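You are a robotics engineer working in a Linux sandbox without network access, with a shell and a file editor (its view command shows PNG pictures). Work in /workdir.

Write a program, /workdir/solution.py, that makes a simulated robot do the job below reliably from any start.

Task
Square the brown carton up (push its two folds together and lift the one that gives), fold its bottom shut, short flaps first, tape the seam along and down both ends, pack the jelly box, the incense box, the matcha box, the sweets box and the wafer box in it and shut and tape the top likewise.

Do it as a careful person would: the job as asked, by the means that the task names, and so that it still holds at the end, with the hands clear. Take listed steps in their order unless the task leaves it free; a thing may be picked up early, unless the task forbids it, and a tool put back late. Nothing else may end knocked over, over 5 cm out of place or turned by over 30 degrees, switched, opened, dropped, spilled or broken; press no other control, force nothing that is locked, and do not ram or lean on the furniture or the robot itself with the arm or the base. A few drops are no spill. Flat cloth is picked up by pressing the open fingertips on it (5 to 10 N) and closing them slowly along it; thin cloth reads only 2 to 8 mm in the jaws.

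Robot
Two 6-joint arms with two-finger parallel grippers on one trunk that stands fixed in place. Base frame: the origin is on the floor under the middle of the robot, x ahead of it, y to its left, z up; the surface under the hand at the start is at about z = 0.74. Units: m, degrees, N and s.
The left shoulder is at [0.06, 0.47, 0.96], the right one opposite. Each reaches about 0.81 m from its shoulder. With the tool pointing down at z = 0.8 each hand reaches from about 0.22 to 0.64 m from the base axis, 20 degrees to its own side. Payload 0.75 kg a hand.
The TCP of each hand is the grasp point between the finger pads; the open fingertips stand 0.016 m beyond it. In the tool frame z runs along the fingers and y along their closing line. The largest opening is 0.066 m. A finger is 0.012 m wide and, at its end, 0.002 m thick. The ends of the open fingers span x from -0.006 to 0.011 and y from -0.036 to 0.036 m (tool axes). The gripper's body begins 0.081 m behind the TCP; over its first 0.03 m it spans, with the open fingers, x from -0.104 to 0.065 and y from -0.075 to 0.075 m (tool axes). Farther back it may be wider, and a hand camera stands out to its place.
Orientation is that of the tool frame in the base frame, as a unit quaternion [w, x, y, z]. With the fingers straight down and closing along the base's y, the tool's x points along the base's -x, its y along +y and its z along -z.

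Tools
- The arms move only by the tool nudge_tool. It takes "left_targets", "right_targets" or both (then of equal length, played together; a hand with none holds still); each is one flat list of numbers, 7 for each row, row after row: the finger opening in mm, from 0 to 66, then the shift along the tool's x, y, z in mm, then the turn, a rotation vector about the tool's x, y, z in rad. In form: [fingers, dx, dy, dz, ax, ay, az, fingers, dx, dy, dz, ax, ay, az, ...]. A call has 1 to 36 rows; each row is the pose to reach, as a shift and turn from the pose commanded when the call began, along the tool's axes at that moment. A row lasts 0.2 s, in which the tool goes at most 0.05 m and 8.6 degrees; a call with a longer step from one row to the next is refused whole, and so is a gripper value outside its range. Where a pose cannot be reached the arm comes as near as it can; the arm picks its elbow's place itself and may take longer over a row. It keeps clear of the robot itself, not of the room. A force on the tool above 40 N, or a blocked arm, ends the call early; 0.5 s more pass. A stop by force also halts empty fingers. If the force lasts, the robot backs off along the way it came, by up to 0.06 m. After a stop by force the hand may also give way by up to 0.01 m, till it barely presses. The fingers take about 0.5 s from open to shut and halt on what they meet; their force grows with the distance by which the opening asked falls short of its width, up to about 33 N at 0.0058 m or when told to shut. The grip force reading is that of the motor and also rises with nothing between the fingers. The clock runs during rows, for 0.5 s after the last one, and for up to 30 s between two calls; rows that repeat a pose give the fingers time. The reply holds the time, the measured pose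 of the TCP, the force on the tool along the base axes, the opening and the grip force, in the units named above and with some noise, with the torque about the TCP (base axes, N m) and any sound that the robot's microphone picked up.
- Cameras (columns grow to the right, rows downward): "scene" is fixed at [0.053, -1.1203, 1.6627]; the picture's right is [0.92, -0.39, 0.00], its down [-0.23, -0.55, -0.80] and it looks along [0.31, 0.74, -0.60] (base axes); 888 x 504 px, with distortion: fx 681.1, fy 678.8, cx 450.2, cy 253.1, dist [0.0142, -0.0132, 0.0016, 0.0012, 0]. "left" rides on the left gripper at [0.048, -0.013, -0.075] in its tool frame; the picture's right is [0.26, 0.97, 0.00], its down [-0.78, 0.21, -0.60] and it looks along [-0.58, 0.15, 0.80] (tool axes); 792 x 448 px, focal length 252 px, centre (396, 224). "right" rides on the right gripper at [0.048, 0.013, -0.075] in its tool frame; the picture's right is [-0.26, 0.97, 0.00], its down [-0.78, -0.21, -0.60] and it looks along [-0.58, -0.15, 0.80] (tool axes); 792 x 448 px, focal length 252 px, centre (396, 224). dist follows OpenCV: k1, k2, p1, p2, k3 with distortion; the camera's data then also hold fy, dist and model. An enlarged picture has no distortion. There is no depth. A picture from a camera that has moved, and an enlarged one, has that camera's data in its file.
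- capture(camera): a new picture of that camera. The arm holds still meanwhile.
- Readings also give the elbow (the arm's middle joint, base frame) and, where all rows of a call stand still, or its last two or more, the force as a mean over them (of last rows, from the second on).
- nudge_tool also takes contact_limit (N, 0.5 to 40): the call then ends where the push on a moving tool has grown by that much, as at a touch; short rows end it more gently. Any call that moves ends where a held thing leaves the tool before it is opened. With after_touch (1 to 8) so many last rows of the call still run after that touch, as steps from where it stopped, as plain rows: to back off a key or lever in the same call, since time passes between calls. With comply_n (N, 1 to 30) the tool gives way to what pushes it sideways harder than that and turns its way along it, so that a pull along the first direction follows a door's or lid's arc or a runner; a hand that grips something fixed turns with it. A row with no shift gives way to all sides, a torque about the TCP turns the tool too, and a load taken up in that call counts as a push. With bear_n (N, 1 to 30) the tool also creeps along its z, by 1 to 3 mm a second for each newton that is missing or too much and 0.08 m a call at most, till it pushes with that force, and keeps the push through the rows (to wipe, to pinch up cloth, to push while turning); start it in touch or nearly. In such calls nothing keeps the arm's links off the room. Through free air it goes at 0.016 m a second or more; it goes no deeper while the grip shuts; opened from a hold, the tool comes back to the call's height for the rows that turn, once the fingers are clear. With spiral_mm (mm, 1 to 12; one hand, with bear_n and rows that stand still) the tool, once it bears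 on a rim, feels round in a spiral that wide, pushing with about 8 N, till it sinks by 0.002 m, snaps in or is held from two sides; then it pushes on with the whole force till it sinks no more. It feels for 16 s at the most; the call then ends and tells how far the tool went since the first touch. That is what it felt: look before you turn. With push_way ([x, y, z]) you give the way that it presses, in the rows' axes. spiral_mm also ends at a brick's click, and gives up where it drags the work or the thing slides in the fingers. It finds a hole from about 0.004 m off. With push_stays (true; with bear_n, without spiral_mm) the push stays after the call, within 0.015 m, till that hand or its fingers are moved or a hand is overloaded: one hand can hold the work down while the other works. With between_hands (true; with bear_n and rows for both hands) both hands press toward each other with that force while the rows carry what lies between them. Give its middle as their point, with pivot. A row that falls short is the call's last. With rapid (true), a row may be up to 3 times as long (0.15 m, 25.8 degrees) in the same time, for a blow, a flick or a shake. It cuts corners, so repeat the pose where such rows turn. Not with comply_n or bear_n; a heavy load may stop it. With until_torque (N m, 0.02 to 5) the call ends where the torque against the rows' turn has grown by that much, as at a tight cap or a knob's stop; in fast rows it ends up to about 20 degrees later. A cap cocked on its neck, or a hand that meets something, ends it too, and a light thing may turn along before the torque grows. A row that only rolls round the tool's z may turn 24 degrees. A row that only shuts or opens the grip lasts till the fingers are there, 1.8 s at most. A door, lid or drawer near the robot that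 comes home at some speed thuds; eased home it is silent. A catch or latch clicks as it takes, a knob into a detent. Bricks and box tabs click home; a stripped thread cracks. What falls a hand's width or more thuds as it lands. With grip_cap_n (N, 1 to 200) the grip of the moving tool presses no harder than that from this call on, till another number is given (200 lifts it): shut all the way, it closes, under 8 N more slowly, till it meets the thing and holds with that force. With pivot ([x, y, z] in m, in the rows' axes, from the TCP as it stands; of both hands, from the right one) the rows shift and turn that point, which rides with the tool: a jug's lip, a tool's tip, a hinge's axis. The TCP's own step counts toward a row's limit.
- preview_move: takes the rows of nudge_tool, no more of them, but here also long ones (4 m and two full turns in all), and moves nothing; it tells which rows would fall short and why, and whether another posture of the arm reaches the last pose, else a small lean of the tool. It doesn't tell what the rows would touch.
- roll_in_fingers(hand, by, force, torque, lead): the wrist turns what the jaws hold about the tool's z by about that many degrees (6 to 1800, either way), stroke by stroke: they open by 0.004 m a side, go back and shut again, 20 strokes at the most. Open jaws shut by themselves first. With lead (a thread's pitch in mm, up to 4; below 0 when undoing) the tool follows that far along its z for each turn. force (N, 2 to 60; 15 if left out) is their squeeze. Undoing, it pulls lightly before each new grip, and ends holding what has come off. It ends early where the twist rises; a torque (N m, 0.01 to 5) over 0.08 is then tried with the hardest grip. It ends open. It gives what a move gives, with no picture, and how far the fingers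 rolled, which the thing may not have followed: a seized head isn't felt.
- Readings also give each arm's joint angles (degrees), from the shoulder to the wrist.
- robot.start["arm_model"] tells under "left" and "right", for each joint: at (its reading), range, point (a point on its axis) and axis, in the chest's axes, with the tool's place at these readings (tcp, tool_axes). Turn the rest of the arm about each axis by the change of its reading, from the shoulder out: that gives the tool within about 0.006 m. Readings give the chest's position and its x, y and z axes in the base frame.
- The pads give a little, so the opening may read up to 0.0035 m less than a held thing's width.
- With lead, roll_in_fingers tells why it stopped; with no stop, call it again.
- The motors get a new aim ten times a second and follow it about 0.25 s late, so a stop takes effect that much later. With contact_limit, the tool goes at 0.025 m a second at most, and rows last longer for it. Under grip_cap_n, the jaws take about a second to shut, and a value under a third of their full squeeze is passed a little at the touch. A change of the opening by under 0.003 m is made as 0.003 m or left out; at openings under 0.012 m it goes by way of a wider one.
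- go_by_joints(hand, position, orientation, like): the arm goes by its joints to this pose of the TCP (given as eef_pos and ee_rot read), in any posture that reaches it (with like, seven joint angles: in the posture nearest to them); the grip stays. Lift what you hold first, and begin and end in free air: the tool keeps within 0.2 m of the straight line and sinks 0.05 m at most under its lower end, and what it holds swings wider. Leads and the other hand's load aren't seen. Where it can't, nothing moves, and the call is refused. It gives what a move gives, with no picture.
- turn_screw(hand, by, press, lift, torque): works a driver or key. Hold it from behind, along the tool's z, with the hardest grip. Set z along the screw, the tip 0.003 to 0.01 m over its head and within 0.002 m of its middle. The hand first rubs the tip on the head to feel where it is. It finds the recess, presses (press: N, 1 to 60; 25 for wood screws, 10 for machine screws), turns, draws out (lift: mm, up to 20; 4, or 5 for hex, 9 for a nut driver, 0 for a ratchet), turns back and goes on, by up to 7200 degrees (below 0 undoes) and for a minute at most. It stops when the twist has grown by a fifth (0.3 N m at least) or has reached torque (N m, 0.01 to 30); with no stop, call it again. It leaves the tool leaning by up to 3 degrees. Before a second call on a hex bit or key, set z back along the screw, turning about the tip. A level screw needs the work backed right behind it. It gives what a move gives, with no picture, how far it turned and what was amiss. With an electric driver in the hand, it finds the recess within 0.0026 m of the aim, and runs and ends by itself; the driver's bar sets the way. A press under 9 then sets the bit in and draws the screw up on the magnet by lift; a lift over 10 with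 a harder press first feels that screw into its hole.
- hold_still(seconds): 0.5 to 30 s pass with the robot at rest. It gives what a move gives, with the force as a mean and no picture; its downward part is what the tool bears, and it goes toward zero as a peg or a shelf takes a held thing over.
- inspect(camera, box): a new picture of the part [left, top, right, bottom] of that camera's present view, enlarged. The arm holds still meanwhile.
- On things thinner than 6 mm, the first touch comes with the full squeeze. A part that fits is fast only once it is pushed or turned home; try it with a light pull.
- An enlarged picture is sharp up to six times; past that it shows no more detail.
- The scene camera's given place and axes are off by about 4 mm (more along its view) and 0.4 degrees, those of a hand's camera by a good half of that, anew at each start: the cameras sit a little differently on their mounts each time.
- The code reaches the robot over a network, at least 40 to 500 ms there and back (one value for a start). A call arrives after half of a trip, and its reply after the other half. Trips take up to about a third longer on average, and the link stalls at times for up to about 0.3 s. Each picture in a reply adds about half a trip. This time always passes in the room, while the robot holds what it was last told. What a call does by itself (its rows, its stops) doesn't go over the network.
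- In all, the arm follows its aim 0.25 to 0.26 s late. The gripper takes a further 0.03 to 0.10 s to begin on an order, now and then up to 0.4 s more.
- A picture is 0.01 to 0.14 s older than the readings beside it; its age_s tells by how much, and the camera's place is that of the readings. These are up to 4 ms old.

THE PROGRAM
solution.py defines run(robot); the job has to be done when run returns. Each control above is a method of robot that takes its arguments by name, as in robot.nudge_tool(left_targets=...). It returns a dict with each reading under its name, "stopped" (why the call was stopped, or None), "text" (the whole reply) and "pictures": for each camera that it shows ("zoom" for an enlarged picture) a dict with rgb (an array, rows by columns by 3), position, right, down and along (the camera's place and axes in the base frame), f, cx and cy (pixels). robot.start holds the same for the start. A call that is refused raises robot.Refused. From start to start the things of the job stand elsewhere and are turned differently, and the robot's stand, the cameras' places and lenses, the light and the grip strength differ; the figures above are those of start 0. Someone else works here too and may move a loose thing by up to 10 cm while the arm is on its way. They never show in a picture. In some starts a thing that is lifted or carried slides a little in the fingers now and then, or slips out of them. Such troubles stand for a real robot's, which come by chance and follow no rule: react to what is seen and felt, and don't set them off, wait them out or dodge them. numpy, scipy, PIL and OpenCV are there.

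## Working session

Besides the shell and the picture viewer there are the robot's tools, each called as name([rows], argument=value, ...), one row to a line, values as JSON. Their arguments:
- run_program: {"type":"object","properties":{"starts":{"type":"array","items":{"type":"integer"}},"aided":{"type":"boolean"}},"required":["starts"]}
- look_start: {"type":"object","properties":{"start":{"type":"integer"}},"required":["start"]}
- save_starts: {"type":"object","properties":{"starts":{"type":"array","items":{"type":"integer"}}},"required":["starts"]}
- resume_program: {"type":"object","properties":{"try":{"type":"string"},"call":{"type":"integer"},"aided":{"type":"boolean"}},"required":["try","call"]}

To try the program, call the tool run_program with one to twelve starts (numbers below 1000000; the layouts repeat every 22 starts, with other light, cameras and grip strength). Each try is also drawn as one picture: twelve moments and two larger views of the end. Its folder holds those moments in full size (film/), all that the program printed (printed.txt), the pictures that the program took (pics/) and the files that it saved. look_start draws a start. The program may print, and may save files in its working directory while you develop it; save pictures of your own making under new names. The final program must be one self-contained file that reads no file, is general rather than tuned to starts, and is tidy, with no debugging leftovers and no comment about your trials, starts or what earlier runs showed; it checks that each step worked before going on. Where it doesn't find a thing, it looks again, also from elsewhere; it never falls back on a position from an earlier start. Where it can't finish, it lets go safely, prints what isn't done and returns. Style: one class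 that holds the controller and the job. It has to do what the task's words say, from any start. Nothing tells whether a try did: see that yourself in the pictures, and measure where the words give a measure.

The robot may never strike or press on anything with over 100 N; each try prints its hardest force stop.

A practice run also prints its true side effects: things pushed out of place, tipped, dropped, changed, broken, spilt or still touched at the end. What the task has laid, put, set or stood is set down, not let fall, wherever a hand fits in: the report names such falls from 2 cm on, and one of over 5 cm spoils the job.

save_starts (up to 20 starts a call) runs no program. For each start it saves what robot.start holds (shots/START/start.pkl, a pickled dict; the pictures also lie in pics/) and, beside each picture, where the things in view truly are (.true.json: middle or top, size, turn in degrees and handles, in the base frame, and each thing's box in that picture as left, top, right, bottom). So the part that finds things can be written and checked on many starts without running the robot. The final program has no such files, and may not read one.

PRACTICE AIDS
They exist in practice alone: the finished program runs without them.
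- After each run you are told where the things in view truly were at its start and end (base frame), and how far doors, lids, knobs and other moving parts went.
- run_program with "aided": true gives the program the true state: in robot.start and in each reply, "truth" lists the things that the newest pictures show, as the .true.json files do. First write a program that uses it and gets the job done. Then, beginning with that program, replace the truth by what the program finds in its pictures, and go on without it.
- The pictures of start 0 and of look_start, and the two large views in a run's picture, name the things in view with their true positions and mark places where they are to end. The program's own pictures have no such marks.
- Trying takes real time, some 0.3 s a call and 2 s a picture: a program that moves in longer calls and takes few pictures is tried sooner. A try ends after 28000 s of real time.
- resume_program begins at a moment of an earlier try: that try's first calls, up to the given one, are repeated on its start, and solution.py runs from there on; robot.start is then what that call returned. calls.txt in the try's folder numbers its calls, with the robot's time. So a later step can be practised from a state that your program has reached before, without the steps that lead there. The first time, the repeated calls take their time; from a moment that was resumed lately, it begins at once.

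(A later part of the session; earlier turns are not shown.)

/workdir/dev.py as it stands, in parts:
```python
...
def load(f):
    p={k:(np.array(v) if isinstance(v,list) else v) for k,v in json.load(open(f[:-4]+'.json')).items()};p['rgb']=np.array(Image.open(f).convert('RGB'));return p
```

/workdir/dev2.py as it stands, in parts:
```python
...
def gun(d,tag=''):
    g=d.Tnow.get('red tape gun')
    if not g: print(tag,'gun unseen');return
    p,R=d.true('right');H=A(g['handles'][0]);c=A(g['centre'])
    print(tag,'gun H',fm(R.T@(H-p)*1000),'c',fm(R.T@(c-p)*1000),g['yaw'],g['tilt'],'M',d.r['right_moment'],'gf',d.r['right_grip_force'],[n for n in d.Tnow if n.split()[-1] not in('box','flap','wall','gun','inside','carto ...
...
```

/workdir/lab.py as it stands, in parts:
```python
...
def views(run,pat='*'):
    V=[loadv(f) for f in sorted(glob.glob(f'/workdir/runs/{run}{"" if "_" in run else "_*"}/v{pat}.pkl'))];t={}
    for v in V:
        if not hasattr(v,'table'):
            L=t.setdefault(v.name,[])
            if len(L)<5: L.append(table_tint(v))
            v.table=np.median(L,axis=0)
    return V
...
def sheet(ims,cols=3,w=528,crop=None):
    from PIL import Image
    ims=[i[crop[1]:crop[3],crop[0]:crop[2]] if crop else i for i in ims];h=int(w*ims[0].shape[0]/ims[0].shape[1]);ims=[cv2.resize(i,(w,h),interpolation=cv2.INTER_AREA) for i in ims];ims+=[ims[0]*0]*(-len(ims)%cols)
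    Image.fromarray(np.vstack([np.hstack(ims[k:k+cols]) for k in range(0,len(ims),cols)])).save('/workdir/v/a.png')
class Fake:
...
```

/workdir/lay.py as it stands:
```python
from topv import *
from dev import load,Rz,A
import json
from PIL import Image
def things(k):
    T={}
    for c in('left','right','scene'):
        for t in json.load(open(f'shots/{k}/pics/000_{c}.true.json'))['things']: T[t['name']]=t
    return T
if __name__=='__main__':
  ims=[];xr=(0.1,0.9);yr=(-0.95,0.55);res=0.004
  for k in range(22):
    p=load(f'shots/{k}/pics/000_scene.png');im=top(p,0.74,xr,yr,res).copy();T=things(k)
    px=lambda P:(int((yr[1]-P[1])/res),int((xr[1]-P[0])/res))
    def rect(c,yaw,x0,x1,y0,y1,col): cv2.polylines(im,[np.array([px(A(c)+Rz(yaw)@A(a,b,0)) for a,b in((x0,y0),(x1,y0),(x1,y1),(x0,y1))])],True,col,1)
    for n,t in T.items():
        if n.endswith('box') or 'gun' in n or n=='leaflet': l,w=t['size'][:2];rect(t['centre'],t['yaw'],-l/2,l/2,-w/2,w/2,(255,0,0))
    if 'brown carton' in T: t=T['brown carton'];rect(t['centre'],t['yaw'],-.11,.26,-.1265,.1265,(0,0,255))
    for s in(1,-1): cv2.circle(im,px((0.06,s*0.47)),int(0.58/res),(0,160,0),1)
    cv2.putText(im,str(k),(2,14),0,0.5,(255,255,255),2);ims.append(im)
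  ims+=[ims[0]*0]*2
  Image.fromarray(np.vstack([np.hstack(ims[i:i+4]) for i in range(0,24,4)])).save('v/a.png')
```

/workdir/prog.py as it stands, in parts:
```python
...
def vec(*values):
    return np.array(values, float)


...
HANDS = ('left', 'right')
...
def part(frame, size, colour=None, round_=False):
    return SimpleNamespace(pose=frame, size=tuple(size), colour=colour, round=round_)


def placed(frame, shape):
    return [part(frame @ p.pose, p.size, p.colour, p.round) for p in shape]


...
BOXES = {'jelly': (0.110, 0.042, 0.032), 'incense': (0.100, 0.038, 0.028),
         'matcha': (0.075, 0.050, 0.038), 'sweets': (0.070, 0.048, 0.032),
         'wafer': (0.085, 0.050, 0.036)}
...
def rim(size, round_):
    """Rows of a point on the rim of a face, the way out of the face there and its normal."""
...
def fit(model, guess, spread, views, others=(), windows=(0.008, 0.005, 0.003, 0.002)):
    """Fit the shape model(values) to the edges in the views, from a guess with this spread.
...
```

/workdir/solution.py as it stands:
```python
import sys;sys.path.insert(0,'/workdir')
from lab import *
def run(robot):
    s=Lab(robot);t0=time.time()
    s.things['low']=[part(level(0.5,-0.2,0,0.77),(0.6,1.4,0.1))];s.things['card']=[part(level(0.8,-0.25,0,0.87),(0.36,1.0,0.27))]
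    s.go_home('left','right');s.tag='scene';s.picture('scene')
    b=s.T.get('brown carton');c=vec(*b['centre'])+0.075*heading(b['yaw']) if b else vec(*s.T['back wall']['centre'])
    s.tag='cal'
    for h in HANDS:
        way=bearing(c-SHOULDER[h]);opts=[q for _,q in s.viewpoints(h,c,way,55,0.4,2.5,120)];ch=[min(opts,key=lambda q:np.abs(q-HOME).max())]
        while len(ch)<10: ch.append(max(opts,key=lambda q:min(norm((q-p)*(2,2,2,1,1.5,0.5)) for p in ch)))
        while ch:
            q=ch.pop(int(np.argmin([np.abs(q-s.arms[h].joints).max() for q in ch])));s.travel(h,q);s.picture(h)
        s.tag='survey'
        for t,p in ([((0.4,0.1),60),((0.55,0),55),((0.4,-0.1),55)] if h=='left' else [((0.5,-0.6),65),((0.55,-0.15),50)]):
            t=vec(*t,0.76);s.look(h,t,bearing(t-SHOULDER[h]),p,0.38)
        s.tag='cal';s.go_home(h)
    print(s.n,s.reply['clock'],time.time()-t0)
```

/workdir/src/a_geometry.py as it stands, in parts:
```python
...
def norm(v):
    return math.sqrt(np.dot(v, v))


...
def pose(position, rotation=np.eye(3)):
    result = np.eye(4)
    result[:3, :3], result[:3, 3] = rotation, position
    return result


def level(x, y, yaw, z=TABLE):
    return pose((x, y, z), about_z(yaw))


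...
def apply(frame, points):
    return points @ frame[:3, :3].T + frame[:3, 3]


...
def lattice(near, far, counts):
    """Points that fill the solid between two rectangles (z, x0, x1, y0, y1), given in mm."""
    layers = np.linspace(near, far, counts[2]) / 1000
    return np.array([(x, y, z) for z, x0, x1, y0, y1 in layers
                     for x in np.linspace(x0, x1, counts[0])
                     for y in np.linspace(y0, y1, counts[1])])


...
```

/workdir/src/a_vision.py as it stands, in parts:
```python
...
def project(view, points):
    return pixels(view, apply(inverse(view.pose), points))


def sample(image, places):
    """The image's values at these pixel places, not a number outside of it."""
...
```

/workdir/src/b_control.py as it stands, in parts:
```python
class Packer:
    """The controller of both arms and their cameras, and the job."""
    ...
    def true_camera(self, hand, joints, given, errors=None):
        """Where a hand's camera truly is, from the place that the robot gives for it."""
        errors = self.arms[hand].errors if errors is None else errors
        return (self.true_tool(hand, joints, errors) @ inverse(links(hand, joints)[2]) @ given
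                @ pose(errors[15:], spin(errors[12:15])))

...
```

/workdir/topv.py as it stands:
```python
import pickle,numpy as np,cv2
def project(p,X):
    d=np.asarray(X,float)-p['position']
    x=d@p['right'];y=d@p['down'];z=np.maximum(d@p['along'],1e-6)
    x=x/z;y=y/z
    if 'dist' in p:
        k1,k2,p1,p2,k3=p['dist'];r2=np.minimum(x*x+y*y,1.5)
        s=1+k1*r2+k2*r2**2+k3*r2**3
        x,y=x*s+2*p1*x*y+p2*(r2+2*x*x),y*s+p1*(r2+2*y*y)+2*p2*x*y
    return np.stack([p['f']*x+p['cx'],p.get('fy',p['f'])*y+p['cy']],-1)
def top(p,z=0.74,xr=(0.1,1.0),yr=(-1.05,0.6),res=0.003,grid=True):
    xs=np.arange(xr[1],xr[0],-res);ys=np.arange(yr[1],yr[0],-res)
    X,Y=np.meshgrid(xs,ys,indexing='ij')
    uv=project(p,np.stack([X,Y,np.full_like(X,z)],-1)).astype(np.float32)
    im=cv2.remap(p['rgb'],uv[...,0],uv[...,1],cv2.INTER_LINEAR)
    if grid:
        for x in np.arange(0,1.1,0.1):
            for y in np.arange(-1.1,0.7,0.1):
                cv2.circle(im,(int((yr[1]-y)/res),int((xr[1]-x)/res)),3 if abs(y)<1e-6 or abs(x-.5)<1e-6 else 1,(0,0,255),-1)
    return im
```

```bash
cd /workdir && python lay.py; for r in 018 021 025 029 042 043 063; do echo "== $r"; cat runs/${r}_*/solution.py; done; head -c 1500 shots/0/pics/000_scene.true.json
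```

```text
== 018
import sys;sys.path.insert(0,'/workdir')
from dev2 import *
def pin(c,R,w,side,inc,up=-1,s=0.12,dep=0.092):
    u,v,n=R.T;e=u*cosd(w)+n*sind(w);p=c+n*TH/2+side*0.11*u+s*e-dep*v
    return p,frame(v*cosd(inc)-e*sind(inc),x=e*up)
def carry(d,name,to,yaw):
    b=d.T[name];p=A(b['centre']);p[2]=0.74+b['size'][2]-0.002;R=Rz(b['yaw'])@DOWN;R2=Rz(yaw)@DOWN;q=A(*to,p[2])
    d.move(left=[(p+0.1*Z,R,66),(p+0.03*Z,)]);d.go('left',p,v=0.06);d.grip('left',0,grip_cap_n=8);print(d.r['left_opening'],d.r['left_grip_force'])
    d.move(left=[(p+0.07*Z,),(q+0.07*Z,R2),(q+0.02*Z,)]);d.show('carry',['left']);print(d.T[name]['centre'],d.T[name]['tilt']);d.go('left',q,v=0.05);d.grip('left',66,grip_cap_n=200);d.rel('left',0.08*Z)
def run(robot):
    d=D2(robot)
    carry(d,'incense box',(0.41,0.27),-90);carry(d,'jelly box',(0.33,0.25),-90)
    c=A(0.426,-0.128,0.74);u=Rz(-98)@A(1,0,0);v=np.cross(Z,u)
    RL=frame(u*sind(48)-Z*cosd(48),x=-v)
    RR=frame(-u*sind(25)-Z*cosd(25),-v)
    a=c-0.132*u+Z*tipz(RL,0);b=c+0.287*u+Z*tipz(RR)
    d.move(left=[(a+0.15*Z,RL,0),(a+0.015*Z,RL)],right=[(b+0.15*Z,RR),(b+0.015*Z,RR)],hold=1);d.save('near')
    d.both(-0.015*Z,-0.011*Z,v=0.03);d.show('dn',q=1)
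    d.rel('right',-0.04*u,v=0.03);b0=d.P('right');d.show('in');cshow(d)
    arc=lambda th:(b0+0.15*(u*(cosd(th)-1)+Z*sind(th)*0.97),)
    d.move(right=[arc(t) for t in(5,10,20,30,45,60)],v=0.05);d.show('60');cshow(d);d.save('60')
    for t in(75,85,95,102):
        ok=d.move(right=[arc(t)],v=0.05);d.show(t);cshow(d)
        if not ok or d.F('left')@-u>20: break
    d.zoom('top',c+0.05*Z,0.2)
    d.move(right=[arc(t) for t in(75,60,45,35)]+[(arc(35)[0]+0.04*u,),(arc(35)[0]+0.05*u+0.15*Z,)],v=0.08)
    d.rel('left',0.2*Z-0.08*u);c,R,w,m=cshow(d,'rest');d.save('rest')
== 021
import sys;sys.path.insert(0,'/workdir')
from dev2 import *
def run(robot):
    d=D2(robot,state='018:60')
    u=Rz(-98)@A(1,0,0);v=np.cross(Z,u)
    b0=d.P('right')-0.15*(u*(cosd(60)-1)+Z*sind(60)*0.97)
    arc=lambda th:(b0+0.15*(u*(cosd(th)-1)+Z*sind(th)*0.96),)
    d.move(right=[arc(t) for t in(75,86)],v=0.05);d.show('86');cshow(d)
    d.move(left=[(d.P('left')-0.05*u+0.02*Z,),(d.P('left')-0.08*u+0.14*Z,)]);c,R,w,m=cshow(d,'left off');d.save('pinned')
    u,v,n=R.T
    hinge=c-0.11175*u-0.0465*v+0.085*Z
    RL=frame(unit(v+0.35*u)*cosd(20)-Z*sind(20),x=-Z)
    def at(f,r=0.062,off=0.006):
        e=-v*cosd(f)+u*sind(f);o=-u*cosd(f)-v*sind(f);return (hinge+r*e+off*o-0.016*RL[:,2],RL)
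    d.jmove('left',at(-20)[0]-0.05*v+0.03*Z,RL);d.move(left=[at(-20)]);d.show('pre',['left'],1);d.save('pre')
    for top in(45,90,130):
        d.move(left=[at(f) for f in np.arange(0,top+1,15)],v=0.08);cshow(d,f'push {top}')
        d.move(left=[at(f) for f in np.arange(top,-1,-15)],v=0.15);cshow(d,'free');d.wait(10);cshow(d,'10s')
    d.move(left=[at(f) for f in np.arange(45,101,15)],v=0.08);d.wait(20);cshow(d,'held');d.pic('held','left');d.save('held')
    d.move(left=[at(f) for f in np.arange(90,-1,-15)],v=0.15);cshow(d,'free');d.pic('free','left')
== 025
import sys;sys.path.insert(0,'/workdir')
from dev2 import *
def run(robot):
    d=D2(robot,state='021:pinned')
    c,R,w,m=cshow(d);u=R[:,0]
    d.rel('left',0.1*Z-0.05*u)
    b0=d.P('right')-0.15*(u*cosd(w)+Z*sind(w))
    arc=lambda th,k=0:(b0+0.15*(u*cosd(th)+Z*sind(th))+k*u,)
    for th,k in((100,0),(115,0),(130,0.003),(145,0.01),(155,0.015),(165,0.02)):
        d.move(right=[arc(th,k)],v=0.05);d.show(th,['right']);cshow(d)
    d.zoom('flat',c,0.2);d.save('flat')
    d.move(right=[arc(t,0.02) for t in(150,135,120)]+[(arc(110,0.02)[0]+0.05*Z,)],v=0.08);cshow(d,'free');d.rel('right',0.1*u+0.05*Z);cshow(d);d.zoom('free',c,0.2);d.save('free')
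== 029
import sys;sys.path.insert(0,'/workdir')
from dev2 import *
def run(robot):
    d=D2(robot,state='025:free');d.wait()
    c,R,w,m=cshow(d);u,v,n=R.T
    d.jump('left',A(0.35,0.35,1.0),DOWN)
    g=m+n*0.0768-v*0.0505
    G=frame(v-0.05*n,y=-n)
    d.op['right']=40
    d.jmove('right',g-0.1*v+0.1*Z,G,near=A(83,47,90,-86,90,46));d.sync('right',d.qd['right']);d.show('pre',q=True)
    d.move(right=[(g-0.1*v,G),(g,G)],v=0.08);d.show('in',['right']);d.pic('in','right')
    d.grip('right',0);d.show('grip',['right']);cshow(d);d.zoom('grip',m,0.25);d.save('grip')
    Gc=R.T@G;gc=R.T@(g-m)
    H=lambda m,R:(m+R@gc,R@Gc)
    R1=Rz(-90);m1=A(0.42,-0.12,0.905)
    d.move(right=[H(m+0.03*Z,R)],v=0.08);d.show('up',['right']);cshow(d)
    d.move(right=[H(m1,R1)]+[H(m1,Ry(k)@R1) for k in(15,30,45,60,75,90)],v=0.1,w=30);d.show('rolled',['right'],q=True);cshow(d);d.zoom('rolled',m,0.25)
    R2=Ry(90)@R1;m2=A(0.40,-0.12,0.8665)
    d.move(right=[H(m2,R2)],v=0.05);d.show('down',['right']);cshow(d);d.save('down')
    d.grip('right',30);d.rel('right',0.11*Z);cshow(d);d.zoom('stand',m2,0.25);d.save('stand')
== 042
import sys;sys.path.insert(0,'/workdir')
from dev2 import *
def run(robot):
    d=D2(robot,state='031:stand');d.wait()
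    c,R,w,m=cshow(d);u,v,n=R.T;top=m+0.0465*Z
    def tip(s,r,a,t):
        o=s*u;hinge=m+o*0.11+0.0465*Z;e=Z*cosd(a)-o*sind(a);nn=o*cosd(a)+Z*sind(a)
        G=frame(-Z*cosd(t)-o*sind(t),x=o);return hinge+e*r+nn*0.009-G[:,2]*0.014,G
    T=lambda s,a:tip(s,.05 if a<=90 else .05-(a-90)*0.00015,a,45 if a<=90 else 45-(a-90)*0.16)
    mv=lambda L,**k:d.move(left=[T(-1,a) for a in L],right=[T(1,a) for a in L],**k)
    mv((0,30,60,90,115,138),v=0.07);d.wait(5);cshow(d,'bent');d.show();mv((115,90,60,30),v=0.1);c,R,w,m=cshow(d,' rest');u,v,n=R.T;top=m+0.0465*Z
    d.both(-0.06*u+0.05*Z,0.03*u+0.03*Z)
    G=frame(-Z,x=-n);cen=top+n*0.035
    W=lambda z,o:(cen+Z*(z/1000+0.016),G,o)
    def tip(s,a,du,r=.058,t=32,azd=-60):
        o=s*n;hinge=m+o*0.075+0.0505*Z+u*du;e=Z*cosd(a)-o*sind(a);nn=o*cosd(a)+Z*sind(a);az=Rz(azd)@o
        G=frame(-Z*cosd(t)-az*sind(t),x=az);return hinge+e*r+nn*0.008-G[:,2]*0.014,G,0
    L=lambda a:tip(-1,a,-0.06)
    d.jmove('left',L(-20)[0]+0.04*Z,L(0)[1],near=margin('left',[L(-20),L(90)])[1]);d.go('left',*L(-20))
    p=W(50,48)[0];d.jmove('right',p+u*0.14+0.01*Z,G,near=margin('right',[W(50,0),W(0,0)])[1]);d.go('right',p,G,50)
    z=11;d.move(right=[W(z,50)],v=0.05);d.save('in');o=66;d.grip('right',o)
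    for k in range(14):
        now=d.r['right_opening']*1000;tz=(d.true('right')[0]-top)[2]*1000-16
        E=np.arange(-20,21,.5);e=E[np.argmin(np.abs(220-152*cosd(E)-now-0.77*(3.5+76*sind(E)-tz)))]
        cshow(d,f'z={z} tz={tz:.0f} o={o} now={now:.1f} e={e}')
        if e<=-3: break
        while o-now>4: o-=3
        z-=5 if e>8 else 3;d.move(right=[W(z,o)],v=0.03)
    d.save('wedge')
    for a in(30,65,105):
        d.move(left=[L(a)],v=0.05);cshow(d,a);d.show()
    d.zoom('fold',top,0.2);d.save('fold')
== 043
import sys;sys.path.insert(0,'/workdir')
from dev2 import *
def run(robot):
    d=D2(robot,state='042:fold');d.wait()
    c,R,w,m=cshow(d);u,v,n=R.T;top=m+0.0465*Z
    def tip(s,a,du,r=.058,t=32,azd=-60):
        o=s*n;hinge=m+o*0.075+0.0505*Z+u*du;e=Z*cosd(a)-o*sind(a);nn=o*cosd(a)+Z*sind(a);az=Rz(azd)@o
        G=frame(-Z*cosd(t)-az*sind(t),x=az);return hinge+e*r+nn*0.008-G[:,2]*0.014,G,0
    d.grip('right',30);d.rel('right',0.06*Z+0.005*n);cshow(d,'out');d.go('right',d.P('right')+0.19*u+0.02*Z,None,0);d.show()
    F=lambda a:tip(1,a,0.03)
    d.jmove('right',F(-25)[0]+0.14*u+0.01*n,F(0)[1],near=margin('right',[F(-25),F(90)])[1]);d.go('right',*F(-25));cshow(d)
    for a in(30,65,105):
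        d.move(right=[F(a)],v=0.05);cshow(d,a);d.show()
    d.wait(5);d.zoom('both',top,0.2);d.save('both')
    d.both(0.06*Z-0.02*n,0.06*Z+0.02*n,v=0.05);cshow(d,'rest');d.wait(10);cshow(d,'rest');d.save('rest');d.zoom('rest',top,0.2)
== 063
import sys;sys.path.insert(0,'/workdir')
from flipw import *
def run(robot):
    d=D2(robot,state='060:open');d.wait()
    def st(tag):
        c,R,w,m=cshow(d,tag);return m,R[:,0],np.cross(Z,R[:,0])
    m,u,n=st('')
    def tip(s,r,a,t):
        o=s*u;hinge=m+o*0.11+0.0465*Z;e=Z*cosd(a)-o*sind(a);nn=o*cosd(a)+Z*sind(a)
        G=frame(-Z*cosd(t)-o*sind(t),x=o);return hinge+e*r+nn*0.009-G[:,2]*0.014,G,0
    T=lambda s,a:tip(s,.05 if a<=90 else .05-(a-90)*0.00015,a,min(45,8+a*0.6) if a<=90 else 45-(a-90)*0.16)
    way={h:[(T(s,0)[0]+s*u*k,T(s,0)[1],0) for k in(0.06,0.04,0.02)]+[T(s,a) for a in(0,30,60,90,115,138,115,90,60,30)] for h,s in HS}
    d.both(A(0,.05,.03),A(0,-.05,.03));enter(d,way,0.06);mv(d,way,0,1);mv(d,way,1,9,v=0.07);d.wait(5);st('bent');d.show();mv(d,way,9,13,v=0.1);m,u,n=st('rest');top=m+0.0465*Z
    d.both(-0.06*u+0.07*Z,0.03*u+0.05*Z);d.save('bent')
    G=frame(-Z,x=-n);cen=top+n*0.035
    W=lambda z,o:(cen+Z*(z/1000+0.016),G,o)
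    def tip(s,a,du,r=.058,t=32,azd=-60):
        o=s*n;hinge=m+o*0.075+0.0505*Z+u*du;e=Z*cosd(a)-o*sind(a);nn=o*cosd(a)+Z*sind(a);az=Rz(azd)@o
        G=frame(-Z*cosd(t)-az*sind(t),x=az);return hinge+e*r+nn*0.008-G[:,2]*0.014,G,0
    L=lambda a:tip(-1,a,-0.06);p0=L(0)[0]-0.06*n-0.008*Z
    d.jmove('left',p0+0.07*Z,L(0)[1],near=margin('left',[L(-20),L(90)])[1]);d.go('left',p0)
    p=W(50,48)[0];d.jmove('right',p+u*0.14+0.01*Z,G,near=margin('right',[W(50,0),W(0,0)])[1]);d.go('right',p,G,50)
    z=11;d.move(right=[W(z,50)],v=0.05);d.save('in');o=66;d.grip('right',o)
    for k in range(14):
        now=d.r['right_opening']*1000;tz=(d.true('right')[0]-top)[2]*1000-16
        E=np.arange(-20,21,.5);e=E[np.argmin(np.abs(220-152*cosd(E)-now-0.77*(3.5+76*sind(E)-tz)))]
        print(f'z={z} tz={tz:.0f} o={o} now={now:.1f} e={e}',[t['now'] for k,t in d.Tnow.items() if 'top flap' in k and k[0] in 'lr'])
        if e<=-3: break
        while o-now>4: o-=3
        z-=5 if e>8 else 3;d.move(right=[W(z,o)],v=0.03)
    d.save('wedge');d.move(left=[L(a) for a in(0,30,65,105)],v=0.05);m,u,n=st('near');d.zoom('fold',top,0.2)
    d.grip('right',30);d.rel('right',0.06*Z+0.005*n);d.go('right',d.P('right')+0.19*u+0.02*Z,None,0)
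    F=lambda a:tip(1,a,0.03);p0=F(0)[0]+0.06*n-0.008*Z
    d.jmove('right',p0+0.14*u+0.05*Z,F(0)[1],near=margin('right',[F(-25),F(90)])[1]);d.go('right',p0);st('by');d.move(right=[F(a) for a in(0,30,65,105)],v=0.05);st('far')
    d.wait(5);d.both(0.06*Z-0.02*n,0.06*Z+0.02*n,v=0.05);st('rest');d.save('rest');d.zoom('rest',top,0.2)
{"time_s": 0.0, "things": [{"name": "brown carton", "centre": [0.373, -0.259, 0.742], "size": [0.22, 0.101, 0.004], "yaw": -17.0, "tilt": 0, "foot_top_z": [0.74, 0.743]}, {"name": "jelly box", "centre": [0.39, 0.201, 0.756], "size": [0.11, 0.042, 0.032], "yaw": -97.0, "tilt": 0, "foot_top_z": [0.74, 0.772], "box": [356, 204, 383, 238]}, {"name": "brown carton inside", "top": [0.36, -0.301, 0.818], "size": [0.208, 0.138], "yaw": -17.0}, {"name": "incense box", "centre": [0.49, 0.07, 0.754], "size": [0.1, 0.038, 0.028], "yaw": -10.0, "tilt": 0, "foot_top_z": [0.74, 0.768], "box": [405, 229, 440, 251]}, {"name": "matcha box", "centre": [0.4, -0.028, 0.759], "size": [0.075, 0.05, 0.038], "yaw": 94.0, "tilt": 0, "foot_top_z": [0.74, 0.778], "box": [387, 252, 423, 291]}, {"name": "sweets box", "centre": [0.314, 0.076, 0.756], "size": [0.07, 0.048, 0.032], "yaw": -152.0, "tilt": 0, "foot_top_z": [0.74, 0.772], "box": [334, 238, 372, 273]}, {"name": "wafer box", "centre": [0.543, 0.2, 0.758], "size": [0.085, 0.05, 0.036], "yaw": -148.0, "tilt": 0, "foot_top_z": [0.74, 0.776], "box": [410, 199, 447, 222]}, {"name": "brown carton front bottom flap", "centre": [0.347, -0.344, 0.742], "handles": [[0.305, -0.362, 0.742]], "moves": "turns", "axis": [-0.96, 0.28, 0.0], "pivot": [0.358, -0.307, 0.742], "now": 0.0, "shut_open": [90.0, 0.0], "box": [378, 370, 501, 410]}, {"name": "brown carton left bottom flap", "centre": [0.315, -0.33, 0.748], "handles": [[0.329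, -0.365, 0.749]], "moves": "tu
```

View /workdir/start0/pics/000_scene.png

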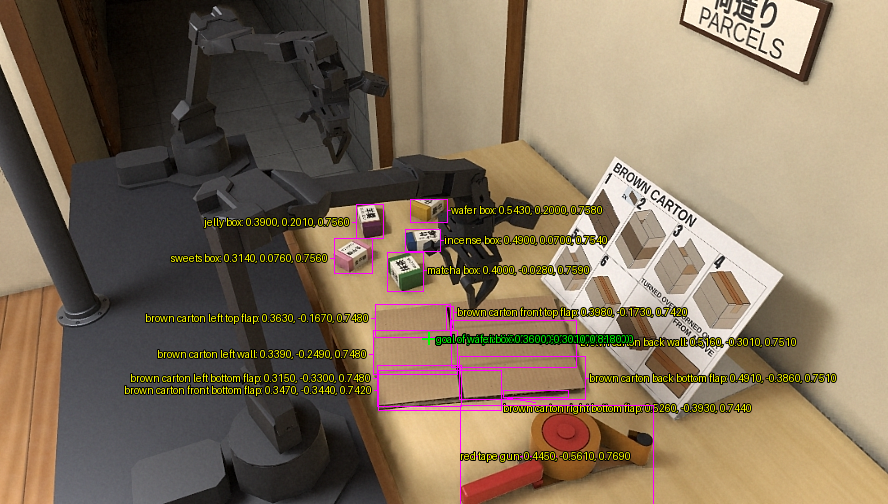

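View /workdir/v/a.png

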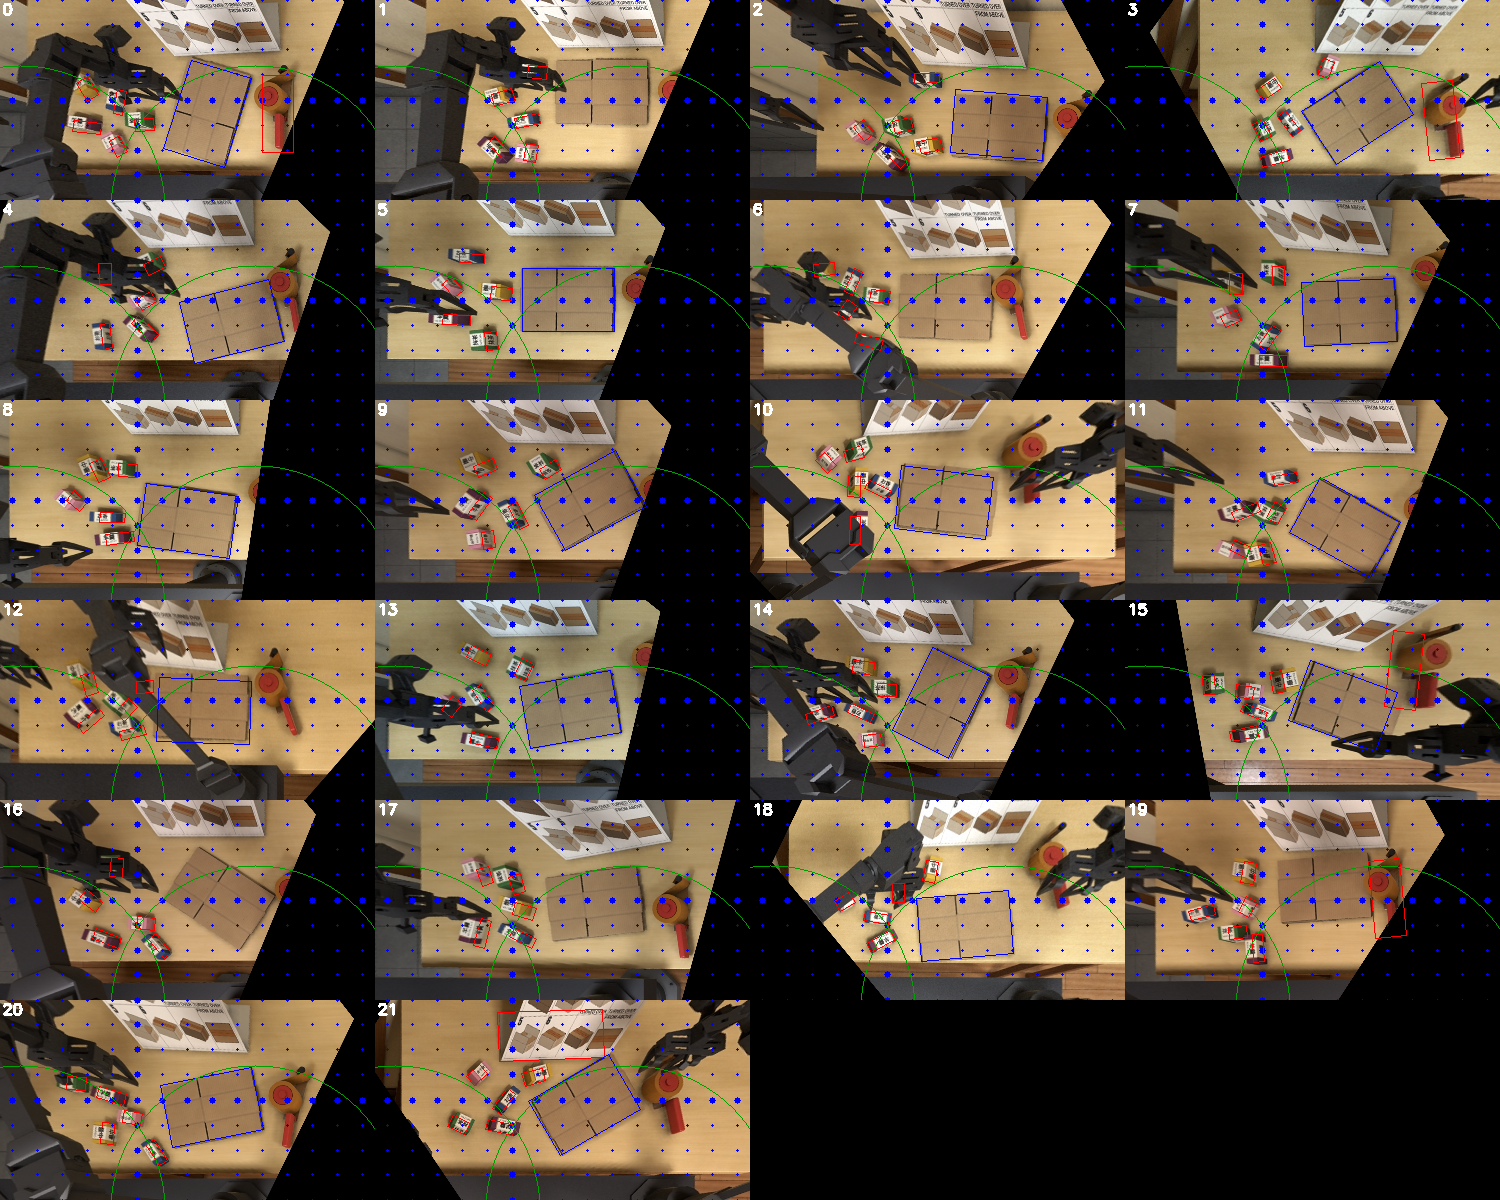

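```bash
cd /workdir && cat > t.py <<'E'
from lab import *
ims=[]
for k in (13,10,2,7):
    V=views(f'065_start{k}')
    for v in (V[0],V[min(2,len(V)-1)]):
        g=np.mgrid[0.8:0.15:-0.0025,0.35:-0.8:-0.0025];P=np.dstack([g[0],g[1],g[0]*0+.745]);u=project(v,P)
        t=sample(v.tint,u)-v.table;l=sample(v.log,u).mean(2)
        rgb=np.nan_to_num(np.exp(sample(v.log,u))-6).clip(0,255).astype(np.uint8)
        f=lambda a:np.dstack([np.nan_to_num(a).clip(0,255).astype(np.uint8)]*3)
        ims+=[rgb,f(t[...,0]*900+80),f(t[...,1]*300+128)]
sheet(ims,cols=6,w=260)
E
python t.py
```

```text
(no output)
```

View /workdir/v/a.png

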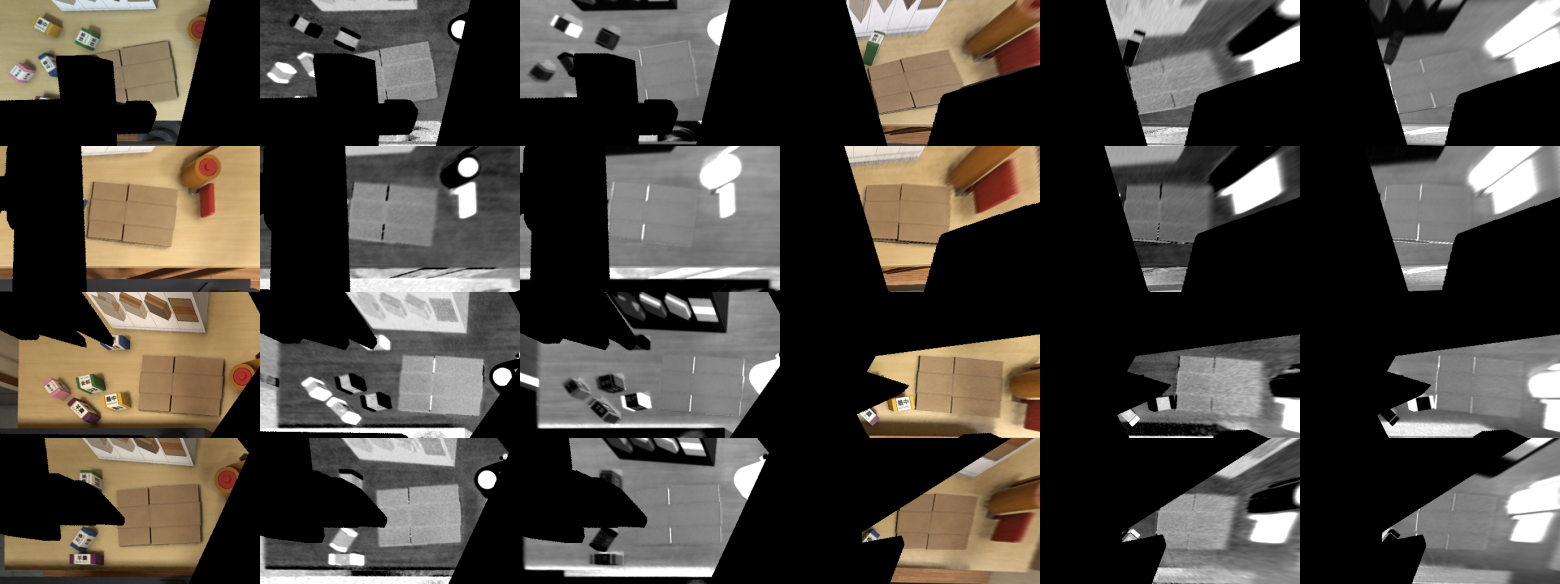

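```bash
cd /workdir && cat > t.py <<'E'
from lab import *
ims=[]
for k in (0,21):
    V=[v for v in views(f'065_start{k}') if v.tag=='survey']
    ims+=[V[0].rgb,V[3].rgb]
sheet(ims,cols=2,w=792)
E
python t.py
```

```text
(no output)
```

View /workdir/v/a.png

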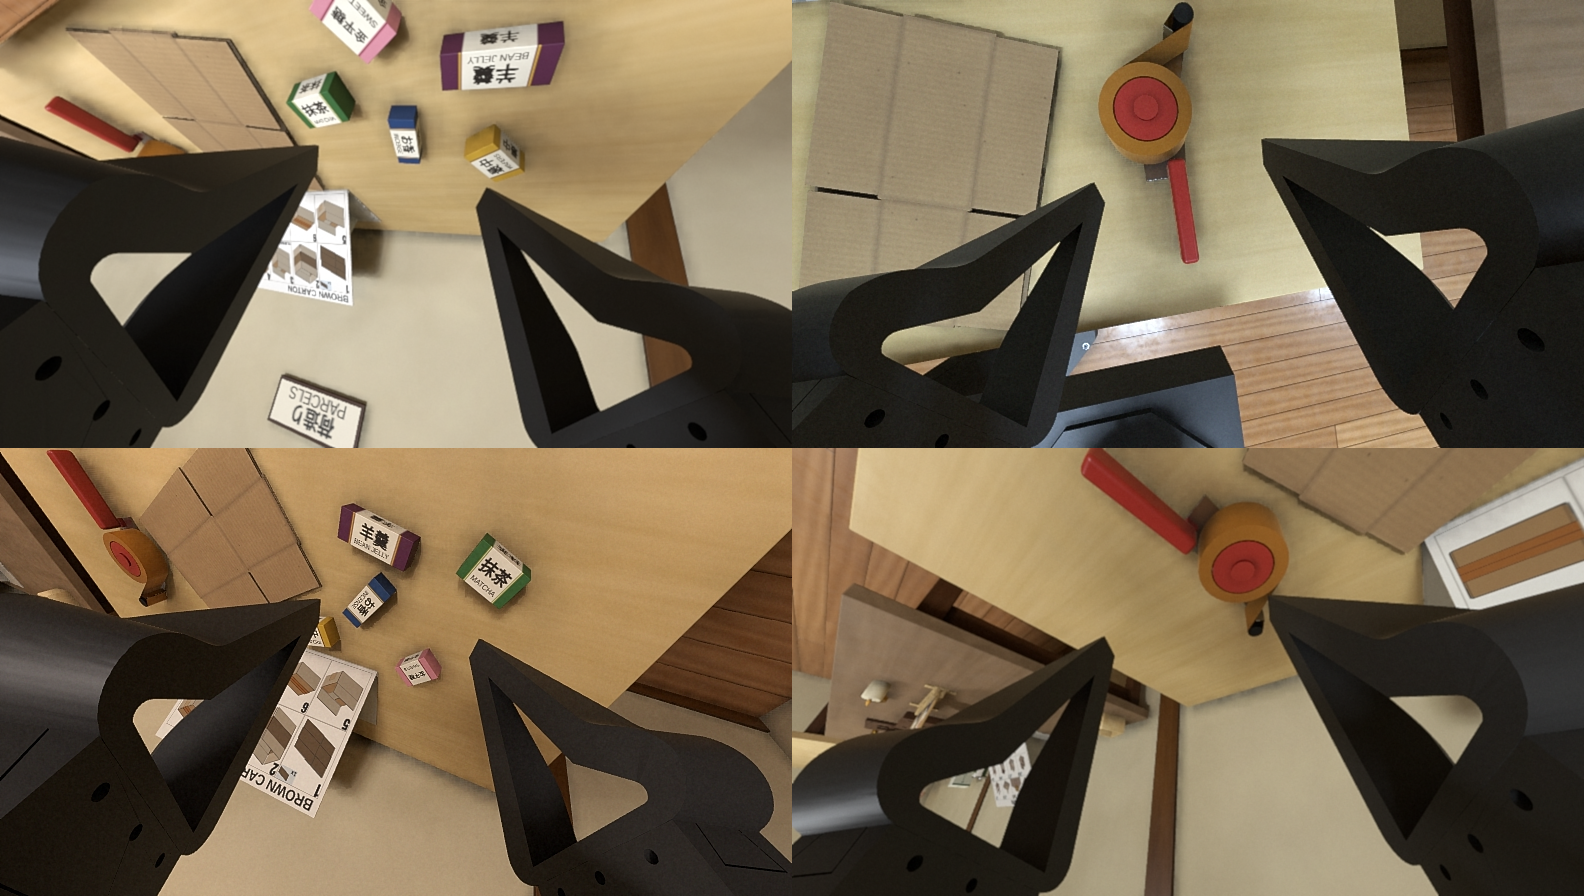

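```bash
cd /workdir && cat > t.py <<'E'
from lab import *
from lay import things
S={}
for k in range(40):
    for n,t in things(k).items():
        if 'size' in t: S.setdefault(n,set()).add(tuple(t['size']))
print(S)
def cal(k):
    V=views(f'065_start{k}');s=Packer(Fake(k));E,flat=pickle.load(open(f'runs/065_start{k}/cal.pkl','rb'))
    for h in HANDS: s.arms[h].errors=E[h] if isinstance(E,dict) else E[HANDS.index(h)]
    for v in V[1:]: v.pose=s.true_camera(v.name,v.joints,v.given)
    return s,V,flat
s,V,flat=cal(0);print(V[-1].truth['red tape gun'])
g=V[-1].truth['red tape gun'];H=vec(*g['handles'][0]);G=level(H[0],H[1],g['yaw'],H[2])
ims=[]
for k in (0,21,10):
  s,V,flat=cal(k);g=V[-1].truth['red tape gun'];H=vec(*g['handles'][0]);G=level(H[0],H[1],g['yaw'],H[2])
  c=apply(G,vec(0.09,0,0));W=[v for v in V if v.name=='right' and np.isfinite(sample(v.tint,project(v,apply(G,np.array([[-.06,0,0],[.24,-.03,0],[.13,.03,0]]))))).all()]
  W.sort(key=lambda v:norm(v.pose[:3,3]-c))
  for v in W[:2]:
    u=project(v,apply(G,lattice((-30,-70,250,-50,85),(30,-70,250,-50,85),(2,2,2))));a=np.maximum(u.min(0),0).astype(int);b=u.max(0).astype(int);m=(a+b)//2;r=int(max(b-a)/2)
    im=cv2.getRectSubPix(v.rgb,(2*r,2*r),tuple(map(float,m)));ims.append(cv2.resize(im,(500,500),interpolation=cv2.INTER_CUBIC))
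sheet(ims,cols=3,w=500)
E
python t.py
```

```text
{'brown carton': {(0.22, 0.101, 0.004)}, 'jelly box': {(0.11, 0.042, 0.032)}, 'brown carton inside': {(0.208, 0.138)}, 'incense box': {(0.1, 0.038, 0.028)}, 'matcha box': {(0.075, 0.05, 0.038)}, 'sweets box': {(0.07, 0.048, 0.032)}, 'wafer box': {(0.085, 0.05, 0.036)}, 'red tape gun': {(0.307, 0.125, 0.058)}, 'leaflet': {(0.42, 0.193, 0.265)}}
{'name': 'red tape gun', 'centre': [0.445, -0.561, 0.769], 'size': [0.307, 0.125, 0.058], 'yaw': 0.0, 'tilt': 0, 'foot_top_z': [0.74, 0.798], 'handles': [[0.351, -0.579, 0.769]]}
```

View /workdir/v/a.png

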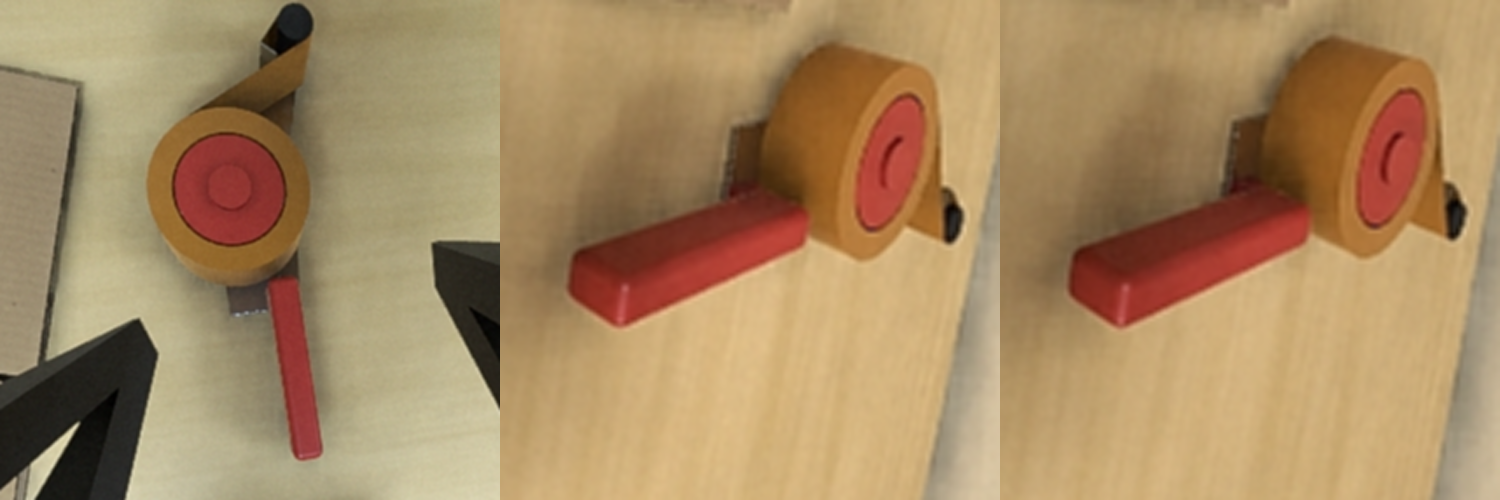

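```bash
cd /workdir && cat >> lab.py <<'E'
def cal(k):
    V=views(f'065_start{k}');s=Packer(Fake(k));E,flat=pickle.load(open(f'runs/065_start{k}/cal.pkl','rb'))
    for h in HANDS: s.arms[h].errors=E[h] if isinstance(E,dict) else E[HANDS.index(h)]
    for v in V[1:]: v.pose=s.true_camera(v.name,v.joints,v.given)
    return s,V,flat
E
cat > t.py <<'E'
from lab import *
import prog
def gun(p):
    G=level(p[0],p[1],p[2],0.769)
    return placed(G,[part(pose((0,0,0)),(0.124+p[3]*0,0.02,0.03),'red'),part(pose((p[4],p[5],0)),(0.106,0.106,0.05),'tape',True),part(pose((p[4],p[5],0.001)),(0.074,0.074,0.052),'red',True)])
for k in (0,21,10):
  s,V,flat=cal(k);g=V[-1].truth['red tape gun'];H=vec(*g['handles'][0]);G=level(H[0],H[1],g['yaw'],H[2])
  W=[v for v in V if v.name=='right']
  def handle(p): return [part(level(p[0],p[1],p[2],0.769+p[3])@pose((0,0,0)),(0.124,0.02,0.03),'red')]
  # scale free by stretching the rim
  base=rim((0.124,0.02,0.03),False)
  def fitdims(size,round_,guess,spread,mk):
    orig=prog.rim;b=orig(size,round_)
    def r2(sz,ro):
        o=b.copy();o[:,0]=b[:,0]*np.divide(cur[0],size);return o
    cur=[size];prog.rim=r2
    def model(p): f,sz=mk(p);cur[0]=sz;return [part(G@f,sz,'red',round_)]
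    f=fit(model,guess,spread,W,windows=(0.008,0.005,0.003,0.002));prog.rim=orig;return f
  f=fitdims((0.124,0.02,0.03),False,[0,0,0,0,.124,.02,.03],[.01,.01,2,.005,.005,.005,.005],lambda p:(level(p[0],p[1],p[2],p[3]),p[4:]));print(k,'handle',f.values*1000,f.share,f.tried)
  f=fitdims((0.106,0.106,0.05),True,[.1296,.026,0,.106],[.01,.01,.005,.005],lambda p:(pose(p[:3]),(p[3],p[3],.05)));print(k,'roll',f.values*1000,f.share,f.tried)
  f=fitdims((0.074,0.074,0.05),True,[.1296,.026,0,.074],[.01,.01,.005,.005],lambda p:(pose(p[:3]),(p[3],p[3],.05)));print(k,'hub',f.values*1000,f.share,f.tried)
  for n,(L,Wd,Hh) in BOXES.items():
    t=V[-1].truth[n+' box'];F=level(*t['centre'][:2],t['yaw'],0.74+Hh);prof=[]
    xs=np.arange(-L/2,L/2,0.001)
    for v in V[1:]:
        if norm(v.pose[:3,3]-F[:3,3])<0.35:
            P=apply(F,np.dstack(np.broadcast_arrays(xs[:,None],np.linspace(-Wd*.3,Wd*.3,9)[None],0)));tt=sample(v.tint,project(v,P))-v.table
            if np.isfinite(tt).all(): prof.append(np.median(tt,1))
    if prof:
        p=np.median(prof,0);d=np.linalg.norm(p-p[len(p)//2],axis=1);e=min(d[5],d[-6]);i=np.flatnonzero(d<e/2);print('  ',n,len(prof),'label',(i.max()-i.min())/1000/L,p[5],p[len(p)//2])
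E
python t.py
```

```text
0 handle [  0.5242   1.6009 442.9951   0.2839 112.2121  21.1186  25.8976] 0.6593406593406593 273
0 roll [130.9595  29.934   -0.1455 107.4657] 0.9646643109540636 283
0 hub [130.8066  29.8021  -0.0351  71.3702] 0.99644128113879 281
   jelly 1 label 0.9909090909090909 [ 1.0514 -0.2709] [ 0.1124 -0.3922]
   incense 1 label 0.84 [ 0.2103 -1.1964] [ 0.1078 -0.3451]
   matcha 4 label 0.64 [-0.6859 -0.428 ] [ 0.1259 -0.4214]
21 handle [  3.2516  -3.8772 111.5968  -0.1961 126.7835  18.314   30.1343] 0.7394636015325671 261
21 roll [127.0507  22.1577  -0.1109 107.2707] 0.908256880733945 218
21 hub [126.6646  21.8432   0.4069  70.7919] 0.9210526315789473 228
   jelly 1 label 0.8090909090909091 [ 1.1171 -0.2737] [ 0.1153 -0.2223]
   incense 1 label 0.65 [ 0.2677 -1.0973] [ 0.0992 -0.3144]
   wafer 1 label 0.5764705882352941 [-0.4256  0.6504] [ 0.1273 -0.3824]
10 handle [-7.4251  1.5092 87.7729 -0.395  94.3164 19.9139 27.8132] 0.6424242424242425 330
10 roll [131.8462  29.1246  -0.2604 107.2318] 0.8413793103448276 145
10 hub [130.8858  29.3282   0.4456  69.2933] 0.9861111111111112 144
   incense 1 label 0.83 [ 0.1896 -1.1413] [ 0.0828 -0.2824]
   wafer 1 label 0.5882352941176471 [-0.4998  0.7752] [ 0.0786 -0.2785]
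```

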